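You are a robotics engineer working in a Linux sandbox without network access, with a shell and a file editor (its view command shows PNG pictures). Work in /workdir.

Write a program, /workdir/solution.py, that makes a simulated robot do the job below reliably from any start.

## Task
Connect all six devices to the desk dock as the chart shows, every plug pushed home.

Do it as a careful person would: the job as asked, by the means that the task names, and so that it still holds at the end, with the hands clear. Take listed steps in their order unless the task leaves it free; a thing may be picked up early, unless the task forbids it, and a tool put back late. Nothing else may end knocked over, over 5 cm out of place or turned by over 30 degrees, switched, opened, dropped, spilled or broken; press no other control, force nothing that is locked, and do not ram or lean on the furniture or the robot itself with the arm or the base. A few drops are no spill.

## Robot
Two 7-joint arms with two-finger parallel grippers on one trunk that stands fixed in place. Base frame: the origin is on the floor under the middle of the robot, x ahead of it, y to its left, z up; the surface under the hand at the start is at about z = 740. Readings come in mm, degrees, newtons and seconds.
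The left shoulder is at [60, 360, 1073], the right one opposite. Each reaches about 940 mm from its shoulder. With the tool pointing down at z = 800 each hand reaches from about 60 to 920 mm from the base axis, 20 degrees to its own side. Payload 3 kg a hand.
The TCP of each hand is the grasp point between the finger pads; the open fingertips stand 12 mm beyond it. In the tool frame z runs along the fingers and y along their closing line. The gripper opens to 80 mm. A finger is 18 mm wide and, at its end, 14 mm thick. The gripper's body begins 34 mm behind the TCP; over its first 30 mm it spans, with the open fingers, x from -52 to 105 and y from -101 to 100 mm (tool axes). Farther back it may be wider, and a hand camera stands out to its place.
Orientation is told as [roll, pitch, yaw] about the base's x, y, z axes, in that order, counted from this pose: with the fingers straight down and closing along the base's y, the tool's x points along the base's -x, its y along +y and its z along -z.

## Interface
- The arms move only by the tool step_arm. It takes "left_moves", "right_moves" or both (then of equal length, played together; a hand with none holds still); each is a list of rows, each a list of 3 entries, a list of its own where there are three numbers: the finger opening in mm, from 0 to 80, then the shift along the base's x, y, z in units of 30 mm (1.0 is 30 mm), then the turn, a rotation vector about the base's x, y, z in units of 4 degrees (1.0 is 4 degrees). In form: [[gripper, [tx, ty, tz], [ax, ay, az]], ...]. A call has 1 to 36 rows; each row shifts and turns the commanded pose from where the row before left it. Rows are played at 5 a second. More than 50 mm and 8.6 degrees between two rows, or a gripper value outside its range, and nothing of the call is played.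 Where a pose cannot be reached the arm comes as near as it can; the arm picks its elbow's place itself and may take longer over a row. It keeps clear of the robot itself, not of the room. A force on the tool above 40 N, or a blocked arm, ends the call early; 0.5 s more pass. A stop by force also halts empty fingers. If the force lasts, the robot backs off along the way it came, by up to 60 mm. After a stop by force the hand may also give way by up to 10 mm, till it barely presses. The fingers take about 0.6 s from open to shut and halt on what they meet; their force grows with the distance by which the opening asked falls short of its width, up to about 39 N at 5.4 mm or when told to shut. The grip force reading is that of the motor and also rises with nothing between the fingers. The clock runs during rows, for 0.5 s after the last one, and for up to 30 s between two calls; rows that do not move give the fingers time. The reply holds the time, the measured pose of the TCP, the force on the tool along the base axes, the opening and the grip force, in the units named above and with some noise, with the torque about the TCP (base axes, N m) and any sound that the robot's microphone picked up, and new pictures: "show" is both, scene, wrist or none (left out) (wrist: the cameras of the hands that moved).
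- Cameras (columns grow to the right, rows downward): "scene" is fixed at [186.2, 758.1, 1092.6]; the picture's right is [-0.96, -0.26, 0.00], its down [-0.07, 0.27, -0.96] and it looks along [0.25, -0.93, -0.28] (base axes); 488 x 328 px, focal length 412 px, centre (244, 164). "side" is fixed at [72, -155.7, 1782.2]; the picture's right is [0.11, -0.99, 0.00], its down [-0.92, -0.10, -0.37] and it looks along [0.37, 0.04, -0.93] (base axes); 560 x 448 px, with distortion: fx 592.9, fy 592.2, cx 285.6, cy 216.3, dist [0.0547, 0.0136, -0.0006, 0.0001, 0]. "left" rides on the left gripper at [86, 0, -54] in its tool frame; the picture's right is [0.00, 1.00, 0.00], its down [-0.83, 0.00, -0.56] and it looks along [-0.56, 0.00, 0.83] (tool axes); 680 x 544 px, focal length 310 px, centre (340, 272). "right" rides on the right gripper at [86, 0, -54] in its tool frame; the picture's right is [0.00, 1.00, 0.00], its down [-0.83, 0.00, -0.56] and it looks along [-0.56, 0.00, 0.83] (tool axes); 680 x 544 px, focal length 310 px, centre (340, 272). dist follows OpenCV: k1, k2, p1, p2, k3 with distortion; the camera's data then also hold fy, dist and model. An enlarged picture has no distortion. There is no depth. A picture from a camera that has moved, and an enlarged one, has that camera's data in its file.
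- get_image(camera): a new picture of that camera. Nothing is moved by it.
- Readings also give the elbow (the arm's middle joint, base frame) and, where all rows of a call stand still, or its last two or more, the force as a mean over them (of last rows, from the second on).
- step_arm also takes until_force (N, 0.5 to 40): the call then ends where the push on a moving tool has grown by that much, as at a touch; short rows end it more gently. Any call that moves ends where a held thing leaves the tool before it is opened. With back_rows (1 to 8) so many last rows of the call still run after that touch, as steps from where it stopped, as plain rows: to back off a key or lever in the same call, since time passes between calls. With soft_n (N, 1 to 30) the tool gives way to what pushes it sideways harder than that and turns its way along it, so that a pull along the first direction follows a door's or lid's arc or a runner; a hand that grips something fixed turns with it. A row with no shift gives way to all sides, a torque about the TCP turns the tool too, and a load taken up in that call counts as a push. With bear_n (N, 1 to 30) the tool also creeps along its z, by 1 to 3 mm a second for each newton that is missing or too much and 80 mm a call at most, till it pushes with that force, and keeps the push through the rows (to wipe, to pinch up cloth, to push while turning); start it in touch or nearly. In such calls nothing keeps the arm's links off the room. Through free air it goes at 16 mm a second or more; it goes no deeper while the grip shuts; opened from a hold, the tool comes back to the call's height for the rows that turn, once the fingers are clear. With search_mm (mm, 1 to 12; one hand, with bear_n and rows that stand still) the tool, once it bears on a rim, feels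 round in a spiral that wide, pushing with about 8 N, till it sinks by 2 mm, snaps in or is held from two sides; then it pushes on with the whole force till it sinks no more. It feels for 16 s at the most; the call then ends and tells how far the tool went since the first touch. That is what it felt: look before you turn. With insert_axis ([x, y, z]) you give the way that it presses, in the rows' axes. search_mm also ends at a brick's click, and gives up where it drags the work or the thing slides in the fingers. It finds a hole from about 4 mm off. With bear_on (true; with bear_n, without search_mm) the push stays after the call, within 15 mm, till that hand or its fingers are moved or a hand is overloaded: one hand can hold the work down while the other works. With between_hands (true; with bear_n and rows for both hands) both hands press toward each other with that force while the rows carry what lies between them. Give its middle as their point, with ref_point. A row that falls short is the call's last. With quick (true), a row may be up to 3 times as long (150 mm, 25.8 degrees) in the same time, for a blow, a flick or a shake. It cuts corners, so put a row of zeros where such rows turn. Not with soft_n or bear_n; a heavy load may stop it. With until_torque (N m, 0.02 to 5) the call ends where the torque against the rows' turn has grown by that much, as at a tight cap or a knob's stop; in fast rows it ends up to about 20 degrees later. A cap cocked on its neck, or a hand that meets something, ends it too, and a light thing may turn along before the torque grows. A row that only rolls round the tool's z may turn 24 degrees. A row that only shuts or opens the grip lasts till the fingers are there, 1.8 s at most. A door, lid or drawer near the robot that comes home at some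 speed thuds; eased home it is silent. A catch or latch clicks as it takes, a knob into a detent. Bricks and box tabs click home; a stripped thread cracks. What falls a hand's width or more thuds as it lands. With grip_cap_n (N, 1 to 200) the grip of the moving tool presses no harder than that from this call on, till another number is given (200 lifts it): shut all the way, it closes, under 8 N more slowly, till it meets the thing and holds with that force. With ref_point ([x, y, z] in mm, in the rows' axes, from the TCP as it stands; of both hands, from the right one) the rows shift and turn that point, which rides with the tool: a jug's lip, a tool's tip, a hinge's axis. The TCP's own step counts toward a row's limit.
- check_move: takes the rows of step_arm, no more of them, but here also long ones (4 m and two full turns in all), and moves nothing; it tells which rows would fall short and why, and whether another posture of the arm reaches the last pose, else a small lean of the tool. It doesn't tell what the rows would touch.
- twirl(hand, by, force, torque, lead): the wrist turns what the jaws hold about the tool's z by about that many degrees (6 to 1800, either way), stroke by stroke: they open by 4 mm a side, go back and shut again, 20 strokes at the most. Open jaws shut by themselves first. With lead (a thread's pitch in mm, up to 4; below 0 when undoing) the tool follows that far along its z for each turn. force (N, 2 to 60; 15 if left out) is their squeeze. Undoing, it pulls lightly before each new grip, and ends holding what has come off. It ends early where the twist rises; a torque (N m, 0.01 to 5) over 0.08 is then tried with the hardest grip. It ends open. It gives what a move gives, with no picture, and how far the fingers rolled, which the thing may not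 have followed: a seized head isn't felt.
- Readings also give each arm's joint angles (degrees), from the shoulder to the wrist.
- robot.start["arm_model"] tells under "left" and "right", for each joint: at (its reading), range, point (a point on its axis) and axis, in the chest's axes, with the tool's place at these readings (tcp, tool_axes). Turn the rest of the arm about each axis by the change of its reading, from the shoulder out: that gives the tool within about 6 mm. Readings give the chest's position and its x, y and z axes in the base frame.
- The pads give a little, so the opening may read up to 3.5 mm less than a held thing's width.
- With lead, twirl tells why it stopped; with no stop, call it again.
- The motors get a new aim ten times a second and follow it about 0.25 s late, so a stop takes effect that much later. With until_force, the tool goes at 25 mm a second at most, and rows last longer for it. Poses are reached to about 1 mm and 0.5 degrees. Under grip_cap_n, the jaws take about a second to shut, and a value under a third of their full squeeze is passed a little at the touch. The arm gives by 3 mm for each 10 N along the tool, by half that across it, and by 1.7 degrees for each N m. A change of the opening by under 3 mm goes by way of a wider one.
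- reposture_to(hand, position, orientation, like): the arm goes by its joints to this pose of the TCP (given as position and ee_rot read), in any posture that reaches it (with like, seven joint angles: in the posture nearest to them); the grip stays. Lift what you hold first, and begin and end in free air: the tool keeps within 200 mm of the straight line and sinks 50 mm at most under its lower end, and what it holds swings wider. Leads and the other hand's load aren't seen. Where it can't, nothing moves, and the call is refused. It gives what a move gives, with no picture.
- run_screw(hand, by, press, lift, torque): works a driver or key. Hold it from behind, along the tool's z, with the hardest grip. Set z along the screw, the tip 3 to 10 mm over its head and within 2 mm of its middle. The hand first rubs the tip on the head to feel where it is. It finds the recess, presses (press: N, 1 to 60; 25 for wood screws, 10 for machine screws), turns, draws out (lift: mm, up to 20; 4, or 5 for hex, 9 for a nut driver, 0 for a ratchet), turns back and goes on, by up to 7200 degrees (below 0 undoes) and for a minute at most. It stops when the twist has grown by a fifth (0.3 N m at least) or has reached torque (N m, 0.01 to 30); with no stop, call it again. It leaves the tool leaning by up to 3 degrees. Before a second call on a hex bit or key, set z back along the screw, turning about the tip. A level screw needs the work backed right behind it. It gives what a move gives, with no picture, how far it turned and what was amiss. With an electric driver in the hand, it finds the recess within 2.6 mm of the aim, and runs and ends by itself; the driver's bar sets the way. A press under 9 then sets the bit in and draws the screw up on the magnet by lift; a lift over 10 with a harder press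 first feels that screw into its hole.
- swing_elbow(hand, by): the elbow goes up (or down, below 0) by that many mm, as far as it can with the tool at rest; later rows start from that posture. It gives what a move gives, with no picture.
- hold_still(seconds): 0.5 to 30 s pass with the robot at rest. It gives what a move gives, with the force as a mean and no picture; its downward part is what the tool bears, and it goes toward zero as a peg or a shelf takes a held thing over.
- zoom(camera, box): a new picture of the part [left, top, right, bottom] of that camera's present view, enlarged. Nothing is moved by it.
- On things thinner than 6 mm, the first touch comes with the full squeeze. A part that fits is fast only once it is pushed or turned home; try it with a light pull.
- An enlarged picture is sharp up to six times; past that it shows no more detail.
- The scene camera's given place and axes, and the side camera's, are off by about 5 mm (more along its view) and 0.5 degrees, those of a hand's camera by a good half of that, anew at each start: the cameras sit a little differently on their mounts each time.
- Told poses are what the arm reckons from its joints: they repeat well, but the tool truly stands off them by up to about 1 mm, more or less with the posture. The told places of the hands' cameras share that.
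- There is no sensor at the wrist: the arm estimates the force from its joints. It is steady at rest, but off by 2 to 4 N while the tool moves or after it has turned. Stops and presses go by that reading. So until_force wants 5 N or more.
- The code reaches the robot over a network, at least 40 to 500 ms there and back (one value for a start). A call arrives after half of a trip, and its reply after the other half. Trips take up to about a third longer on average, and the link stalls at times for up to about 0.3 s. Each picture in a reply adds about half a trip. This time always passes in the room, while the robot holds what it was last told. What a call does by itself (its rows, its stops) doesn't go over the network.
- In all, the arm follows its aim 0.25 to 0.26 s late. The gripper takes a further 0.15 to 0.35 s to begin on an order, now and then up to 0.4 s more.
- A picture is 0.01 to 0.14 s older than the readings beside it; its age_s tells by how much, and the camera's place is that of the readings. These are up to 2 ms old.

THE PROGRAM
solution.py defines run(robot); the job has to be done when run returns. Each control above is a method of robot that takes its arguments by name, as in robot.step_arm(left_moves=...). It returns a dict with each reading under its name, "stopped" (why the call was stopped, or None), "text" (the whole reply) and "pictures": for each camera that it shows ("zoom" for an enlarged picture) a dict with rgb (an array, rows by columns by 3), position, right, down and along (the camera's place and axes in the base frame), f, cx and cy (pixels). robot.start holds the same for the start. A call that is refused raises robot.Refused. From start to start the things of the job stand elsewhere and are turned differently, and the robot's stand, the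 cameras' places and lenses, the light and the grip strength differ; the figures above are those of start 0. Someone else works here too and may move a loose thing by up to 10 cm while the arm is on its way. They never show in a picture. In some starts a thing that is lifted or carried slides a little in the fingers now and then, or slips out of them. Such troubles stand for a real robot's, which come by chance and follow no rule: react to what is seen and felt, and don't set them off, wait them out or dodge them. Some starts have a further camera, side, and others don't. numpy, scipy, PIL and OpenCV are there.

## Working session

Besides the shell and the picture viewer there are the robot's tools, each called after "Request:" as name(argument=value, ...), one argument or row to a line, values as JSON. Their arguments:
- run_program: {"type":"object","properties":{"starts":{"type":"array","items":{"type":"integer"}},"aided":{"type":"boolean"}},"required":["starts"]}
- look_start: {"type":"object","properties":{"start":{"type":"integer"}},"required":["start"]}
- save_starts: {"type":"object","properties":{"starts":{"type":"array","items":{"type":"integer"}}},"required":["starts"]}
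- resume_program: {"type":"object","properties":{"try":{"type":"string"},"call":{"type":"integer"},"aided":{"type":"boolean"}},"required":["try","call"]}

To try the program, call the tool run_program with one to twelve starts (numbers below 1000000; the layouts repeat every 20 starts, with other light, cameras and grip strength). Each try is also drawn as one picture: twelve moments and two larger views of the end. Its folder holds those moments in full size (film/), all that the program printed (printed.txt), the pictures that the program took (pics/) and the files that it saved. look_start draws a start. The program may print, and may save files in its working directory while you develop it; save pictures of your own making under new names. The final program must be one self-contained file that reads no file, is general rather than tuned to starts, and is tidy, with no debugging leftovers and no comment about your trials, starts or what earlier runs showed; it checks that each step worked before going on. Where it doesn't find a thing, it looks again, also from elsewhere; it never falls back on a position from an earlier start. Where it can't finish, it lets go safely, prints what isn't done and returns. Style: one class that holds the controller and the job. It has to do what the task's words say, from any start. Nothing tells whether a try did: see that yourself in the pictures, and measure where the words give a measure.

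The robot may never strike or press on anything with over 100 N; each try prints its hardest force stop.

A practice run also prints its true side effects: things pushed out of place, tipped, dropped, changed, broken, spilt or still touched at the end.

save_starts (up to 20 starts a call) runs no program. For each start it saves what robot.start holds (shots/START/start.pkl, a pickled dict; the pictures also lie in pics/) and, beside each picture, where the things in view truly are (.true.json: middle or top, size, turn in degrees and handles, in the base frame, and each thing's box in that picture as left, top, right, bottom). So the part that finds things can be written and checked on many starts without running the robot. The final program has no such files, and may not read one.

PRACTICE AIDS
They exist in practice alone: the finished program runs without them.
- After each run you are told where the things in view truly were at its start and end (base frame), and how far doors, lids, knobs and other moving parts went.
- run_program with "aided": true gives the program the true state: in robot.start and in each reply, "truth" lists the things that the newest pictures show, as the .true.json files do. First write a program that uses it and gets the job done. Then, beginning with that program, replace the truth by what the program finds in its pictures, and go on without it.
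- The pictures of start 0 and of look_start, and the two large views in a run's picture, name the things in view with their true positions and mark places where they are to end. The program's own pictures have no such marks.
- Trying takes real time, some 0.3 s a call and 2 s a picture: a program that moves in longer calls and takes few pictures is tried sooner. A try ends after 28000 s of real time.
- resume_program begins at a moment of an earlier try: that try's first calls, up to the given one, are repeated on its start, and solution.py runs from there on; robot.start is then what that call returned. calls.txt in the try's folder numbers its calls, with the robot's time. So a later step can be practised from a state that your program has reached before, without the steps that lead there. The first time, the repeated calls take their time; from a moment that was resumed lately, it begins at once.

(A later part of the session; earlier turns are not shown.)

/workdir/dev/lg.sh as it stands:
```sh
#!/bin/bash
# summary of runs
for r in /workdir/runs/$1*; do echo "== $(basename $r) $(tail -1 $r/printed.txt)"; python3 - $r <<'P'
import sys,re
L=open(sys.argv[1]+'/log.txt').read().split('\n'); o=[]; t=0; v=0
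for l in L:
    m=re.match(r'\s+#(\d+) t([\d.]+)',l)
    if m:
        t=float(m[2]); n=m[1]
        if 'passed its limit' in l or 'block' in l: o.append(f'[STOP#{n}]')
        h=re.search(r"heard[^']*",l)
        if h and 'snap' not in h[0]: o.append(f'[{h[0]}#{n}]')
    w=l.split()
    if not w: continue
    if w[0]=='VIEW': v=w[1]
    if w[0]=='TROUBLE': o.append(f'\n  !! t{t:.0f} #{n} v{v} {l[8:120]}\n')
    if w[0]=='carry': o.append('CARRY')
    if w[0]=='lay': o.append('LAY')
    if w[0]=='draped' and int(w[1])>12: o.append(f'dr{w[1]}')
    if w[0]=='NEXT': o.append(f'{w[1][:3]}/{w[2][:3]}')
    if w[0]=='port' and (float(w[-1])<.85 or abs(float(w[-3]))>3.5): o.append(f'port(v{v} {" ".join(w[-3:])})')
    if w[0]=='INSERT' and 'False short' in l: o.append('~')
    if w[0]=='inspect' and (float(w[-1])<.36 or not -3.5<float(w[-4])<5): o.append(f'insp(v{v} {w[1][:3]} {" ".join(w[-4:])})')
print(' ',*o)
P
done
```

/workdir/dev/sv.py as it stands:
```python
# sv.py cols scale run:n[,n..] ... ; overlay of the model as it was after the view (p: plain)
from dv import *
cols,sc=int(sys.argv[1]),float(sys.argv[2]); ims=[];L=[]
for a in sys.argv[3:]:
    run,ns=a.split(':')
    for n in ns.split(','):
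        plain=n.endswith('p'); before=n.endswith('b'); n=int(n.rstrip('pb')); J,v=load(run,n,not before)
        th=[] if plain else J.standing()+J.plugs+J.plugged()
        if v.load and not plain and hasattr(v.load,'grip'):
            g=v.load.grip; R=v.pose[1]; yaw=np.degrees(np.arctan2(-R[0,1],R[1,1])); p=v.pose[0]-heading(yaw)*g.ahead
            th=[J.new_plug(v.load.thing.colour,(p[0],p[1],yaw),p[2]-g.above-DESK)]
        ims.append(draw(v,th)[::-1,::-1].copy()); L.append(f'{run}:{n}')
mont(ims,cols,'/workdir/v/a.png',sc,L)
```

```bash
cd /workdir; dev/lg.sh 019; cp solution.py dev/sol_019.py
```

```text
== 019_start52 t 469.9 views 56 calls 274
  CARRY red/doc gre/doc gre/spe red/mic whi/doc whi/pro bla/doc blu/doc blu/dri yel/doc yel/rou
== 019_start53 t 614.3 views 74 calls 371
  [STOP#15] gre/doc gre/spe LAY red/doc red/mic whi/doc whi/pro bla/doc blu/doc blu/dri ~ ~ ~ ~ ~ ~ ~ ~ ~ yel/doc yel/rou blu/dri 
  !! t473 #285 v51 the drive does not come to stand against the rail
 blu/dri 
  !! t528 #315 v57 the drive does not come to stand against the rail
 blu/dri
== 019_start54 t 514.0 views 55 calls 268
  [STOP#24] gre/doc gre/spe red/doc red/mic whi/doc whi/pro bla/doc blu/doc blu/dri yel/doc yel/rou
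== 019_start55 t 499.9 views 58 calls 293
  gre/doc gre/spe LAY red/doc red/mic whi/doc LAY whi/pro bla/doc blu/doc blu/dri yel/doc yel/rou
== 019_start56 t 420.1 views 59 calls 266
  
  !! t53 #20 v8 no way to carry the router
 
  !! t76 #36 v13 no way to carry the router
 CARRY gre/doc gre/spe red/doc red/mic whi/doc whi/pro blu/doc bla/doc blu/dri yel/doc yel/rou 
  !! t383 #232 v44 no way to carry the router
 yel/rou 
  !! t385 #234 v45 no way to carry the router
 yel/rou 
  !! t386 #236 v46 no way to carry the router
 yel/rou 
  !! t387 #238 v47 no way to carry the router
 yel/rou 
  !! t389 #240 v48 no way to carry the router

== 019_start57 t 473.5 views 54 calls 275
  [STOP#15] gre/doc gre/spe LAY 
  !! t170 #88 v22 the right hand falls short
 LAY whi/doc red/doc red/mic whi/pro bla/doc blu/doc blu/dri yel/doc yel/rou gre/spe
== 019_start58 t 431.8 views 54 calls 270
  CARRY gre/doc gre/spe dr30 red/doc red/mic bla/doc blu/doc blu/dri yel/doc yel/rou ~ whi/doc whi/pro
== 019_start59 t 463.3 views 56 calls 273
  CARRY LAY gre/doc gre/spe red/doc red/mic whi/doc whi/pro bla/doc blu/doc blu/dri yel/doc yel/rou
== 019_start60 t 445.9 views 57 calls 271
  CARRY gre/doc gre/spe red/doc red/mic whi/doc whi/pro bla/doc blu/doc blu/dri yel/doc yel/rou
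== 019_start63 t 512.8 views 59 calls 290
  [STOP#72] gre/doc gre/spe red/doc red/mic whi/doc whi/pro bla/doc 
  !! t350 #191 v37 the fingers did not close on the black plug alone
 blu/doc blu/dri yel/doc yel/rou bla/doc
== 019_start65 t 539.4 views 58 calls 301
  CARRY LAY gre/doc gre/spe LAY whi/doc red/doc dr29 ~ red/mic ~ whi/pro bla/doc blu/doc dr49 blu/dri yel/doc dr19 yel/rou
== 019_start70 t 435.3 views 54 calls 267
  gre/doc gre/spe dr24 red/doc red/mic whi/doc whi/pro bla/doc blu/doc blu/dri yel/doc yel/rou
```

```bash
cd /workdir/dev; grep -E "^(devices|confirm (rou|mic)|carry|route)" ../runs/019_start56/log.txt | head -9 | cut -c1-260; python sv.py 3 0.75 019_56:4,8,2
```

```text
devices dock[ 656.6 -110.2    0.1] speaker[ 650.1 -289.7  -14.1] projector[ 636.8 -494.4    1.5] drive[640.1 167.4   1.2] power bank[631.5  92.9 -10.1] router[763.9 161.1  13.2] microphone[ 770.6 -376.7  -20.8] missing []
confirm router [763.9 161.1  13.2] -> [763.3 160.7  13. ] 0.65
confirm router [763.3 160.7  13. ] -> [762.9 160.7  12.5] 0.65
confirm microphone [ 770.6 -376.7  -20.8] -> [ 774.6 -375.7  -24.1] 0.65
carry namespace(lean=12, ahead=np.float64(36.0), above=np.float64(155.0)) [ 659.3 -398.2    0. ]
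confirm microphone [ 774.6 -375.7  -24.1] -> [ 770.8 -374.7  -22.4] 0.79
route [[804.0, -388.0, 975.0], [695.0, -398.0, 975.0]] 42.0
confirm microphone [ 659.3 -398.2    0. ] -> [ 662.7 -399.2    1.4] 0.66
confirm microphone [ 662.7 -399.2    1.4] -> [ 662.1 -398.    -0.3] 0.7
```

View /workdir/v/a.png

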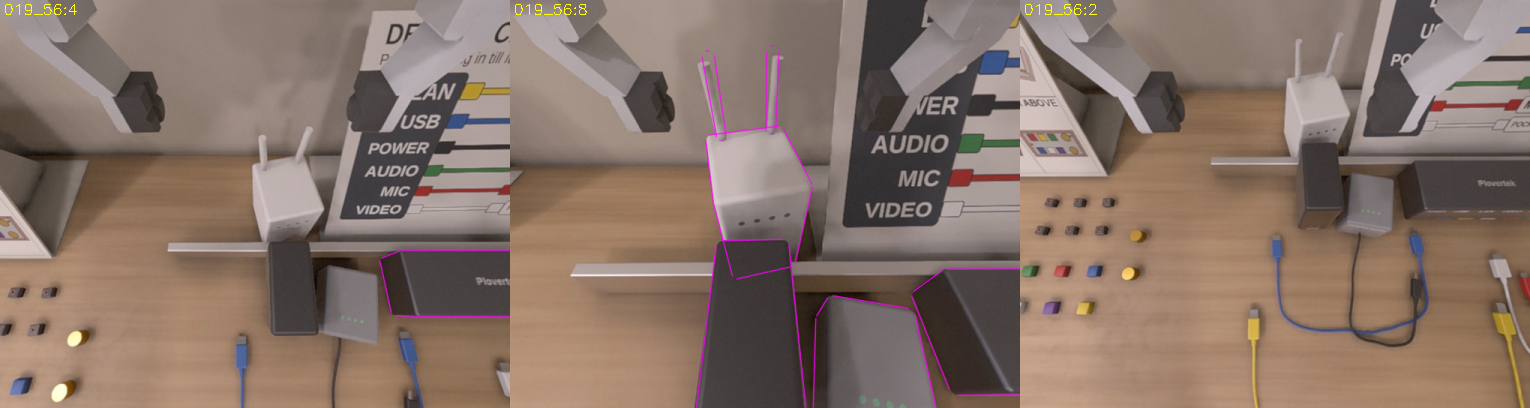

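```bash
cd /workdir; wc -l dev/p1.py dev/p2.py; cat dev/p1.py
```

```text
  539 dev/p1.py
  616 dev/p2.py
 1155 total
"""Connects six devices to a desk dock with two arms and their hand cameras.

Lengths are in mm, angles in degrees. A thing's pose is (x, y, yaw) of the middle of its front on
the desk: for a device the face with the port, for a plug the end of its body that carries the tip.
A hand's pose is (position, rotation matrix); its lean is how far it tilts back toward the robot.
"""
import itertools
from types import SimpleNamespace as Thing

import cv2
import numpy as np
from scipy.optimize import linear_sum_assignment
from scipy.spatial import ConvexHull
from scipy.spatial.transform import Rotation

DESK = 740.
AHEAD, LEFT, UP = np.eye(3)
HANDS = {'left': 1, 'right': -1}

# Joint angles of an arm at rest, and at work with its elbow tucked in, away from the wall.
RESTING = (0, -44, 0, 146, 0, 78, 0)
TUCKED = (-55, -45, 80, 145, 50, 60, -20)

# Colours are tones: log brightness, redness and yellowness, counted from the grey of the fingers.
TONE = np.float32([[1 / 3, 1 / 3, 1 / 3], [1, -1, 0], [0, 1, -1]])
WOOD = Thing(tone=(-.95, .27, .38), spread=(.65, .06, .1))

# The chart: each lead, the device that it serves, its plug and the outline of its ports.
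LEADS = {
    'black': Thing(device='power bank', width=12, height=11, tip=9, port=(8., 8.),
                   tone=(-1.65, .05, .04), spread=(.45, .06, .08)),
    'blue': Thing(device='drive', width=16, height=11, tip=9, port=(14.6, 7.),
                  tone=(-1.05, -.45, -.52), spread=(.5, .2, .2)),
    'yellow': Thing(device='router', width=16, height=14, tip=13, port=(14.4, 10.6),
                    tone=(-.7, .21, 1.45), spread=(.5, .1, .38)),
    'white': Thing(device='projector', width=20, height=11, tip=9, port=(16.6, 7.),
                   tone=(-.17, .05, .07), spread=(.3, .06, .08)),
    'red': Thing(device='microphone', width=12, height=11, tip=7, port=(10.9, 5.1),
                 tone=(-1.3, 1.3, .17), spread=(.5, .3, .16)),
    'green': Thing(device='speaker', width=12, height=11, tip=14, port=(6., 6.),
                   tone=(-1.2, -.58, .64), spread=(.5, .22, .2))}
BODY, BOOT, BOOT_WIDTH = 28., 9., 7.
PORT_HEIGHT, BAR_HEIGHT = 28., 10.5
DOCK_PORTS = (95., 57., 19., -19., -57., -95.)

# Width, depth, height, tone of the top, and parts that stand out (x0, x1, y0, y1, z0, z1, radius).
DEVICES = {
    'dock': (236, 84, 62, (-1.05, .04, .03), []),
    'speaker': (70, 78, 116, (-.25, .29, .1), [(-4, 0, -28, 28, 48, 106, 1)]),
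    'projector': (72, 92, 78, (-.15, .08, .19), [(-6, 0, -32, -2, 42, 72, 1)]),
    'drive': (48, 97, 118, (-1.46, .05, .05), []),
    'power bank': (66, 84, 62, (-.5, .03, .03), []),
    'router': (72, 83, 132, (0, .04, .07), [(68, 76, 18, 26, 132, 198, 3), (68, 76, -26, -18, 132, 198, 3)]),
    'microphone': (66, 72, 54, (-1.7, .09, .09), [(14.5, 57.5, -21.5, 21.5, 80, 176, 21.4)])}

# The hand as convex parts in the tool frame; the y of a finger's parts counts from its pad.
FINGER = [np.array([(x, y, z) for x in (-9, 9) for y, z in ((0, 11.7), (14, 11.7), (0, -6), (14.5, -6))]),
          np.array([(x, y, z) for x in (-11, 11) for y, z in ((8, -7), (16, -7), (17, -36), (44, -29), (44, -36))])]
PALM = [np.array(list(itertools.product((-23, 23), (-101, 101), (-35, -100)))),
        np.array(list(itertools.product((-52, -23), (-15, 15), (-45, -82)))),
        np.array([(x, y, z) for y in (-22, 22) for x, z in ((88, -48), (105, -69), (85, -95), (23, -95), (23, -72))]),
        np.array(list(itertools.product((-50, 50), (-50, 50), (-100, -260))))]
CAMERA = np.array([86., 0., -54.])
PAD_EDGES = np.array([[[9, 9.6, 8.2], [9, 9.6, -5.9]], [[9, 8.45, -6.05], [-9, 8.45, -6.1]],
                      [[-9, 8.45, -5.7], [-9, .4, -5.55]], [[7.5, 9.7, 10.6], [7, .3, 10.6]]])
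PAD_MIDDLE = np.array([9., 4., -3.])
FINGER_GREY = np.array([(9, y, z) for y, z in ((12, 4), (12, 0), (12, -3), (15, -9), (18, -12), (21, -15))])


def heading(yaw):
    return np.array([np.cos(np.radians(yaw)), np.sin(np.radians(yaw)), 0.])


def tool_axes(roll, pitch, yaw):
    return Rotation.from_euler('xyz', [roll, pitch, yaw], degrees=True).as_matrix() * [-1, 1, -1]


def stance(position, lean, yaw=0.):
    return np.array(position, float), tool_axes(0, -lean, yaw)


def lean_of(pose):
    return np.degrees(np.arcsin(-pose[1][2, 0]))


def moved(pose, shift):
    return pose[0] + shift, pose[1]


def offset(start, goal):
    """The shift and the turn, as a rotation vector, that lead from one hand pose to another."""
    return goal[0] - start[0], Rotation.from_matrix(goal[1] @ start[1].T).as_rotvec(degrees=True)


def along(route):
    """Closely spaced hand poses along a route."""
    poses = [route[0]]
    for start, goal in zip(route, route[1:]):
        shift, turn = offset(start, goal)
        count = int(max(np.linalg.norm(shift) / 10, np.linalg.norm(turn) / 4)) + 1
        poses += [(start[0] + t * shift, Rotation.from_rotvec(t * turn, degrees=True).as_matrix() @ start[1])
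                  for t in np.arange(1, count + 1) / count]
    return poses


def holding(grip, pose, height, gap=0.):
    """The hand's pose that has the gripped thing at that pose and height, or gap short of it."""
    return stance(spot(pose, grip.ahead - gap, 0, height + grip.above), grip.lean, pose[2])


def placed(points, poses):
    """Points of a thing's own frame in the base frame, one set for each pose."""
    poses = np.atleast_2d(poses)
    c, s = np.cos(np.radians(poses[:, 2:])), np.sin(np.radians(poses[:, 2:]))
    x, y, z = np.reshape(points, (-1, 3)).T
    return np.stack([poses[:, :1] + c * x - s * y, poses[:, 1:2] + s * x + c * y, DESK + z + 0 * c], -1)


def spot(pose, x, y, z):
    return placed([x, y, z], pose)[0, 0]


def local(points, pose):
    return (points - [pose[0], pose[1], DESK]) @ np.array([heading(pose[2]), heading(pose[2] + 90), UP]).T


def block(x0, x1, y0, y1, z0, z1, radius):
    low, high = np.array([x0, y0, z0], float), np.array([x1, y1, z1], float)
    return Thing(middle=(low + high) / 2, half=(high - low) / 2, radius=radius)


def corners(box):
    return box.middle + box.half * np.array(list(itertools.product((-1, 1), repeat=3)))


def skin(box, pitch):
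    """Points spread over a rounded box."""
    grid = np.stack(np.meshgrid(*[np.linspace(-h, h, int(2 * h / pitch) + 2) for h in box.half]), -1)
    points = grid[(np.abs(grid) >= box.half - 1e-6).any(-1)]
    core = np.clip(points, box.radius - box.half, box.half - box.radius)
    return box.middle + core + box.radius * (points - core) / np.linalg.norm(points - core, axis=1, keepdims=True)


def outline(box, eye, count=8):
    """The silhouette of a rounded box as seen from eye: points and their outward normals."""
    core, points, normals = box.half - box.radius, [], []
    for k, sign in itertools.product(range(3), itertools.product((-1, 1), repeat=2)):
        across = [(k + 1) % 3, (k + 2) % 3]
        corner = box.middle[across] + core[across] * sign
        a, b = corner - eye[across]
        if core[k] >= 1 and a * b * sign[0] * sign[1] < 0:
            line, normal = np.zeros((2, count, 3))
            line[:, across], line[:, k] = corner, box.middle[k] + core[k] * np.linspace(-1, 1, count)
            normal[:, across] = np.abs([b, a]) * sign / np.hypot(a, b)
            points.append(line + box.radius * normal)
            normals.append(normal)
    return np.reshape(points, (-1, 3)), np.reshape(normals, (-1, 3))


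def project(view, points):
    q = (points - view.eye) @ view.axes.T
    return view.centre + view.f * q[..., :2] / np.maximum(q[..., 2:], 1.) - .5


def sample(image, pixels):
    return cv2.remap(image, pixels.astype(np.float32), None, cv2.INTER_LINEAR)


def softened(view, image, size, place):
    """The image blurred to suit details of that size in mm at that place."""
    return cv2.GaussianBlur(image, (0, 0), max(.6 * size * view.f / np.linalg.norm(view.eye - place), .3))


def visible(view, points, things, margin=0.):
    """Which points are in the picture and behind neither the hand nor one of the things."""
    seen = sample(view.clear, project(view, points)) > .99
    for thing in things:
        start = local(view.eye, thing.pose)
        way = local(points, thing.pose) - start + 1e-6
        for box in thing.boxes:
            a, b = ((box.middle + side * (box.half + margin) - start) / way for side in (-1, 1))
            near, far = np.minimum(a, b).max(-1), np.maximum(a, b).min(-1)
            seen &= ~((near < far) & (near < .99) & (far > 0))
    return seen


def likeness(tones, tone, spread):
    return np.exp(-.5 * (((tones - np.float32(tone)) / np.float32(spread)) ** 2).sum(-1))


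def level(area, height, cell):
    x, y = np.mgrid[area[0]:area[1]:cell, area[2]:area[3]:cell]
    return np.stack([x, y, np.full_like(x, DESK + height)], -1)


def climb(score, start, steps, reach=2, rounds=2):
    """Maximises a score, which takes many candidates at once, on ever finer grids."""
    grid = np.array(list(itertools.product(*[range(-reach, reach + 1) if step else [0] for step in steps])))
    grid, best = grid[np.argsort(np.abs(grid).sum(1), kind='stable')], np.array(start, float)
    for k in range(rounds):
        tried = best + grid * np.array(steps) / 2 ** k
        values = score(tried)
        best = tried[np.argmax(values)]
    return best, values.max()


def on_finger(points, side, opening):
    return (points + LEFT * opening / 2) * [1, side, 1]


class DockJob:
    def __init__(self, robot):
        self.robot, self.state = robot, robot.start
        self.opening = dict.fromkeys(HANDS, 80.)
        self.load = dict.fromkeys(HANDS)
        self.mount, self.grey = {}, {}
        self.finger_planes, self.palm_planes = ([np.unique(ConvexHull(part).equations.round(4), axis=0)
                                                 for part in parts] for parts in (FINGER, PALM))
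        self.devices = {name: self.new_device(name) for name in DEVICES}
        self.dock = self.devices['dock']
        self.rail = self.middle = None
        self.ports = [Thing(colour=colour, device=device, offset=place, socket=socket, side=np.sign(socket),
                            filled=False, pressed=False, tries=0)
                      for (colour, lead), socket in zip(LEADS.items(), DOCK_PORTS)
                      for device, place in ((self.dock, socket), (self.devices[lead.device], 0.))
                      if device.name != 'power bank']
        self.plugs = []
        self.cables = np.zeros((0, 3))

    # ------------------------------------------------------------------ the things on the desk

    @staticmethod
    def new_device(name):
        width, depth, height, tone, parts = DEVICES[name]
        boxes = [block(0, depth, -width / 2, width / 2, 0, height, 4.)] + [block(*part) for part in parts]
        return Thing(name=name, width=width, depth=depth, height=height, tone=tone, boxes=boxes, pose=None,
                     seated=False, skin=np.vstack([skin(box, 5.) for box in boxes]))

    @staticmethod
    def new_plug(colour, pose, axis=None):
        lead = LEADS[colour]
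        w, h = lead.width / 2, lead.height / 2
        z = h if axis is None else axis
        boxes = [block(-BODY, 0, -w, w, z - h, z + h, 1.8), block(-BODY - BOOT, -BODY, -3.5, 3.5, z - 3.5, z + 3.5, 1),
                 block(0, lead.tip, 3 - w, w - 3, z - 3, z + 3, 1)]
        return Thing(colour=colour, lead=lead, pose=np.array(pose, float), axis=z, boxes=boxes, quality=0.,
                     skin=np.vstack([skin(box, 3.) for box in boxes]))

    @staticmethod
    def port_pose(port):
        return np.r_[spot(port.device.pose, 0, port.offset, 0)[:2], port.device.pose[2]]

    def standing(self, but=None):
        return [device for device in self.devices.values() if device.pose is not None and device is not but]

    def plugged(self, *but):
        return [self.new_plug(port.colour, self.port_pose(port), PORT_HEIGHT) for port in self.ports
                if port.filled and not any(port is other for other in but)]

    def obstacles(self, *but):
        """Points on everything that the hand has to keep clear of."""
        things = [thing for thing in self.standing() + self.plugs + self.plugged(*but)
                  if not any(thing is other for other in but)]
        clouds = [placed(thing.skin, thing.pose)[0] for thing in things]
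        if self.rail is not None:
            across, along = (a.reshape(-1, 1) for a in np.mgrid[-225:226:10, 0:390:10])
            chart = across * LEFT + along * (.57 * AHEAD + .82 * UP)
            rail = skin(block(0, 9, -460, 460, 40, 50, 1), 8.)
            clouds.append(np.vstack([chart, rail]) + [self.rail, self.middle, DESK])
        return np.vstack(clouds + [np.zeros((0, 3))])

    def clearance(self, poses, opening, cloud, load=None):
        """For each pose, how far the hand and what it holds stay from the cloud, 30 mm at most."""
        rooms = []
        for position, axes in poses:
            near = (cloud[np.abs(cloud - position - 30 * UP).max(1) < 220] - position) @ axes
            folded = np.c_[near[:, 0], np.abs(near[:, 1]) - opening / 2, near[:, 2]]
            parts = [(folded, p) for p in self.finger_planes] + [(near, p) for p in self.palm_planes]
            rooms.append(min((planes[:, :3] @ points.T + planes[:, 3:]).max(0).min(initial=30.)
                             for points, planes in parts + ([(near, load.planes)] if load else [])))
        return np.array(rooms)

    @staticmethod
    def as_load(thing, pose):
        """A thing's hull in the frame of a hand at that pose."""
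        points = (placed([corners(box) for box in thing.boxes], thing.pose)[0] - pose[0]) @ pose[1]
        return Thing(thing=thing, corners=points, planes=np.unique(ConvexHull(points).equations.round(4), axis=0))

    # ------------------------------------------------------------------ pictures

    def look(self, hand, target=None, zoom=1):
        """A picture from the hand's camera, enlarged about target if asked, with its place put right."""
        if target is None:
            picture = self.robot.get_image(camera=hand)['pictures'][hand]
        else:
            position, axes = self.pose(hand)
            x, y, z = (target - position) @ axes - CAMERA
            middle = np.array([340, 272]) + 310 * np.array([y, -.827 * x - .563 * z]) / (.827 * z - .563 * x)
            size = np.array([5, 4]) * round(136 / zoom)
            corner = np.clip(middle - size / 2, 0, [680, 544] - size).astype(int)
            picture = self.robot.zoom(camera=hand, box=[*corner.tolist(), *(corner + size).tolist()])['pictures']['zoom']
        u, _, v = np.linalg.svd(np.array([picture[k] for k in ('right', 'down', 'along')], float))
        view = Thing(hand=hand, rgb=picture['rgb'], eye=np.array(picture['position'], float), axes=u @ v, f=picture['f'],
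                     centre=np.array([picture['cx'], picture['cy']]), pose=self.pose(hand),
                     opening=self.state[hand + '_gripper_width'], load=self.load[hand])
        return self.develop(view)

    def develop(self, view):
        hand, (tcp, axes) = view.hand, view.pose
        tones = np.log(cv2.GaussianBlur(view.rgb.astype(np.float32), (0, 0), .6) + 4) @ TONE.T
        if hand not in self.mount:
            self.mount[hand] = self.mount_error(view, tones[..., 0])
        sight = (tcp - view.eye) / np.linalg.norm(tcp - view.eye)
        view.eye = view.eye + axes @ self.mount[hand][:3]
        view.axes = view.axes @ Rotation.from_rotvec(sight * self.mount[hand][3], degrees=True).as_matrix().T
        if hand not in self.grey:
            spots = np.array([on_finger(FINGER_GREY, side, view.opening) for side in (-1, 1)])
            self.grey[hand] = np.median(sample(tones, project(view, tcp + spots @ axes.T)), (0, 1))
        view.tones = tones - self.grey[hand]
        view.clear, view.shares = np.ones(tones.shape[:2], np.float32), None
        parts = [on_finger(part, side, view.opening) for part in FINGER for side in (-1, 1)]
        for part in parts + [np.maximum(PALM[0], [-99, -999, -60])] + ([view.load.corners] if view.load else []):
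            hull = cv2.convexHull(project(view, tcp + part @ axes.T).round().astype(np.int32))
            cv2.fillConvexPoly(view.clear, hull, 0)
        view.clear = cv2.erode(view.clear, np.ones((7, 7), np.uint8))
        return view

    @staticmethod
    def mount_error(view, brightness):
        """How the camera sits off its told place (shift, roll), from the edges of the finger pads."""
        tcp, axes = view.pose
        points, inward = [], []
        for side, (a, b) in itertools.product((-1, 1), PAD_EDGES):
            line = tcp + on_finger(np.vstack([np.linspace(a, b, 10)[1:-1], PAD_MIDDLE]), side, view.opening) @ axes.T
            pixels = project(view, line)
            normal = (pixels[-2] - pixels[0])[::-1] * [1, -1]
            points.append(line[:-1])
            inward += [normal * np.sign(normal @ (pixels[-1] - pixels[0])) / np.linalg.norm(normal)] * 8
        points, inward = np.vstack(points), np.array(inward)
        swing = np.radians(np.cross((tcp - view.eye) / np.linalg.norm(tcp - view.eye), points - tcp))
        weights, error = np.tile(np.repeat([1, 1, .5, .5], 8), 2), np.zeros(4)
        for gap, steps, reach, rounds in ((3., (1.5, 1.5, 1.5, 0), 7, 1), (1., (.4, .4, .4, .2), 2, 4)):
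            soft = cv2.GaussianBlur(brightness, (0, 0), gap * .6)

            def score(errors):
                pixels = project(view, points - errors[:, None, :3] @ axes.T - errors[:, None, 3:] * swing)
                return (sample(soft, pixels - gap * inward) - sample(soft, pixels + gap * inward)) @ weights
            error, _ = climb(score, error, steps, reach, rounds)
        return error

    @staticmethod
    def share(view, colour):
        """For each pixel, how surely it shows that lead, or the desk, rather than something else."""
        if view.shares is None:
            odds = {name: likeness(view.tones, kind.tone, kind.spread) ** .5 for name, kind in {**LEADS, 'wood': WOOD}.items()}
            total = sum(odds.values()) + .03
            view.shares = {name: odd / total for name, odd in odds.items()}
        return view.shares[colour]

    # ------------------------------------------------------------------ finding devices

    def fit_device(self, views, device, pose, gaps):
        """Moves the device's outline onto the edges in the pictures; gives its pose and the contrast."""
        others, quality = self.standing(device) + self.plugged(), 0.
        if self.rail is not None:
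            others.append(Thing(pose=(self.rail, self.middle, 0), boxes=[block(4, 9, -449, 449, 0, 50, 0)]))
        boxes = [box for box in device.boxes if box.half.min() > 10]
        for gap in gaps:
            seen = []
            for view in views:
                soft = softened(view, view.tones, gap, spot(pose, 0, 0, device.height / 2)) * np.float32([1, 2, 2])
                for box in boxes:
                    points, normals = outline(box, local(view.eye, pose), 10)
                    own = Thing(pose=pose, boxes=[other for other in boxes if other is not box])
                    use = visible(view, placed(points, pose), others + [own])[0]
                    if use.sum() >= 5:
                        seen.append((view, soft, (points - gap * normals)[use], (points + gap * normals)[use]))
            if not seen:
                return pose, 0.

            def score(poses):
                steps = [sample(soft, project(view, placed(inner, poses))) - sample(soft, project(view, placed(outer, poses)))
                         for view, soft, inner, outer in seen]
                return np.sqrt(np.linalg.norm(np.hstack(steps), axis=-1)).mean(1)
            pose, quality = climb(score, pose, np.array([.8, .8, 80 / max(device.width, device.depth)]) * gap)
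        return pose, quality

    def find_device(self, views, device, least=.63):
        """Searches the desk for a top of the device's colour and size; tells whether there is one."""
        cell, others = 3., self.standing(device)
        area = (400, 1000, -700, 650) if self.rail is None else (self.rail - 290, self.rail + 240, self.middle - 600, self.middle + 560)
        plane, votes, count = level(area, device.height, cell), 0., .3
        for view in views:
            seen = visible(view, plane, others)
            votes = votes + seen * likeness(sample(view.tones, project(view, plane)), device.tone, (.4, .07, .08))
            count = count + seen
        chart = (votes / count).astype(np.float32)
        if self.rail is not None:
            chart[(plane[..., 0] > self.rail + 10) & (np.abs(plane[..., 1] - self.middle) < 200)] = 0
        for other in others:
            q = local(plane, other.pose)
            chart[(np.abs(q[..., 0] - other.depth / 2) < other.depth / 2) & (np.abs(q[..., 1]) < other.width / 2)] = 0
        reach = int(np.hypot(device.depth, device.width) / 2 / cell) + 6
        around, yaws, fits = level(np.array([-reach, reach + .5] * 2) * cell, 0, cell), np.arange(-48, 49, 6.), []
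        for yaw in yaws:
            out = (np.abs(local(around, (0, 0, yaw))[..., :2]) - [device.depth / 2, device.width / 2]).max(-1)
            inside, ring = out < -cell / 2, (out > cell) & (out < 15)
            fits.append(cv2.filter2D(chart, -1, np.float32(inside / inside.sum() - ring / ring.sum()), borderType=cv2.BORDER_CONSTANT))
        fits, tried = np.array(fits), []
        for _ in range(4):
            k, i, j = np.unravel_index(np.argmax(fits), fits.shape)
            if tried and fits[k, i, j] < .7 * tried[0][2]:
                break
            pose = np.r_[plane[i, j, :2] - heading(yaws[k])[:2] * device.depth / 2, yaws[k]]
            tried.append((*self.fit_device(views, device, pose, (5, 3, 1.5, 1)), fits[k, i, j]))
            fits[max(k - 2, 0):k + 3, max(i - 5, 0):i + 6, max(j - 5, 0):j + 6] = 0
        pose, contrast, match = max(tried, key=lambda t: t[1] + .4 * t[2])
        self.note('found', device.name, pose, round(contrast, 2), round(match, 2))  #D
        if contrast + .4 * match < least or match < .1:
            return False
        device.pose, device.seated = pose, False
        return True

    def confirm(self, views, device):
        """Tells whether the device stands about where it is thought to, and puts its pose right."""
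        if device.pose is None:
            return False
        pose, quality = self.fit_device(views, device, device.pose, (4, 2.5, 1.5, 1))
        change = np.abs(pose - device.pose).max()
        self.note('confirm', device.name, device.pose, '->', pose, round(quality, 2))  #D
        if quality < .48 or change > 10:
            return False
        if change > 4 or not device.seated:
            device.pose, device.seated = pose, False
        return True

    def find_port(self, view, port, reach):
        """How far to the left of its supposed place the port is seen, and how clearly."""
        pose, half = self.port_pose(port), np.array(LEADS[port.colour].port) / 2
        if half[0] == half[1]:
            normals = np.array([heading(a)[:2] for a in range(0, 360, 15)])
            rim = normals * half
        else:
            along = np.linspace(-.6, .6, 6)
            rim = np.array([p for s in (-1, 1) for t in along for p in ((s, t), (t, s))])
            normals, rim = np.trunc(rim), rim * half
        rim, hole = (np.c_[np.zeros(len(rim)), rim - inset * normals + [0, PORT_HEIGHT]] for inset in (.3, 1.5))
        soft = softened(view, np.ascontiguousarray(view.tones[..., 0]), .3, spot(pose, 0, 0, PORT_HEIGHT))

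        def score(shifts):
            shifts = shifts[:, :1, None] * heading(pose[2] + 90) + shifts[:, 1:, None] * UP
            a, b = (project(view, placed(points, pose) + shifts) for points in (rim, hole))
            seen = sample(view.clear, a) > .99
            return (seen * np.tanh(3 * (sample(soft, a) - sample(soft, b)))).sum(1) / np.maximum(seen.sum(1), 14)
        grid = np.mgrid[-reach:reach + .01:.4, -4:6.01:.4].reshape(2, -1).T
        return climb(score, grid[np.argmax(score(grid))], (.15, .15), 2, 1)

    # ------------------------------------------------------------------ finding plugs

    def plug_score(self, views, plug, things, gap):
        """A batched score of poses near the plug's: its colour inside the outline and on the lead, not beyond."""
        axis, terms = plug.boxes[0].middle[2], []
        tail = np.array([(-BODY - d, 0, axis - d / 12) for d in (3, 6, 9, 12, 16, 20)])
        beyond = np.array([(plug.lead.tip + d, 0, axis - d / 12) for d in (2, 5, 8, 11, 14, 17)])
        if axis == PORT_HEIGHT:
            beyond = tail + np.outer([9, -9] * 3, LEFT)
        for view, soft in views:
            points, normals = outline(plug.boxes[0], local(view.eye, plug.pose), 6)
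            inner, outer = np.vstack([points - gap * normals, tail]), np.vstack([points + gap * normals, beyond])
            weight = np.r_[np.ones(len(points)), np.full(len(tail), .6)]
            terms.append((view, soft, inner, outer, weight * visible(view, placed(inner, plug.pose), things)[0], weight.sum()))
        total = max(sum(term[4].sum() for term in terms), .8 * terms[0][5])

        def score(poses):
            return sum((sample(soft, project(view, placed(inner, poses))) - sample(soft, project(view, placed(outer, poses)))) @ weight
                       for view, soft, inner, outer, weight, _ in terms) / total
        return score

    def fit_plug(self, views, plug, things, gaps):
        for gap in gaps:
            soft = [(view, softened(view, self.share(view, plug.colour), gap * .6, spot(plug.pose, 0, 0, 0))) for view in views]
            plug.pose, plug.quality = climb(self.plug_score(soft, plug, things, gap), plug.pose, np.array([.7, .6, 2]) * gap)
        return plug

    def find_plugs(self, views, colour, plane, chart):
        """The loose plugs that explain the blobs in a colour's chart of the desk."""
        things, found = self.standing() + self.plugged(), []
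        blobs = cv2.GaussianBlur(cv2.morphologyEx(chart, cv2.MORPH_OPEN, np.ones((5, 5), np.uint8)), (0, 0), 4)
        for _ in range(5):
            i, j = np.unravel_index(np.argmax(blobs), blobs.shape)
            if blobs[i, j] < .1:
                break
            place = plane[i, j]
            blobs[np.linalg.norm(plane - place, axis=-1) < 20] = 0
            near = [view for view in views if visible(view, place[None, None], things)[0, 0]] or views
            near = sorted(near, key=lambda view: np.linalg.norm(view.eye - place))[:2]
            soft = [(view, softened(view, self.share(view, colour), 1.5, place)) for view in near]
            plug, tried = self.new_plug(colour, (0, 0, 0)), []
            for yaw in range(-105, 106, 15):
                plug.pose = np.r_[place[:2] + heading(yaw)[:2] * BODY / 2, yaw]
                tried.append(climb(self.plug_score(soft, plug, things, 2.5), plug.pose, (2.5, 2.5, 0), 3, 1))
            plug.pose = max(tried, key=lambda t: t[1])[0]
            found.append(self.fit_plug(near, plug, things, (2.5, 1.5, 1)))
            plug.quality = self.plug_score(soft, plug, things, 2.5)(plug.pose[None])[0]
        return found

    def loose(self, colour):
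        return [plug for plug in self.plugs if plug.colour == colour]

    def open_ports(self, colour):
        return [port for port in self.ports if port.colour == colour and not port.filled]

    def scan(self, views, area, least=.33):
        """Brings the loose plugs and the cables in an area of the desk up to date."""
        things, plane, plugs = self.standing() + self.plugged(), level(area, 6, 1.5), []
        weights = [visible(view, plane, things, 2.) * (100 / np.linalg.norm(plane - view.eye, axis=-1)) ** 6 for view in views]
        pixels, total = [project(view, plane) for view in views], sum(weights)

        def chart(colour):
            votes = sum(weight * sample(self.share(view, colour), p) for view, weight, p in zip(views, weights, pixels))
            return np.float32(votes / (total + 1e-12))

        def in_sight(plug):
            points = placed(corners(plug.boxes[0]), plug.pose)
            inside = (points[..., :2] > area[::2]).all() and (points[..., :2] < area[1::2]).all()
            return inside and any(visible(view, points, things).all() for view in views)
        for colour in LEADS:
            wanted, kept = len(self.open_ports(colour)), []
            found = self.find_plugs(views, colour, plane, chart(colour)) if wanted else []
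            self.note('  cand', colour, *[f'{p.pose.round()}{p.quality:.2f}' for p in found]) if found else 0  #D
            found = sorted((plug for plug in found if plug.quality > least), key=lambda plug: -plug.quality)
            for plug in found + [plug for plug in self.loose(colour) if not in_sight(plug)]:
                middle = spot(plug.pose, -BODY / 2, 0, 0)
                if all(np.linalg.norm(middle - spot(other.pose, -BODY / 2, 0, 0)) > 18 for other in kept):
                    kept.append(plug)
            plugs += sorted(kept, key=lambda plug: -plug.quality)[:wanted]
        self.plugs = plugs
        bare = np.all([visible(view, plane, plugs, 2.) | (weight < total / 2) for view, weight in zip(views, weights)], 0)
        self.cables = plane[(chart('wood') < .3) & (total > 0) & bare] - 1.5 * UP
```

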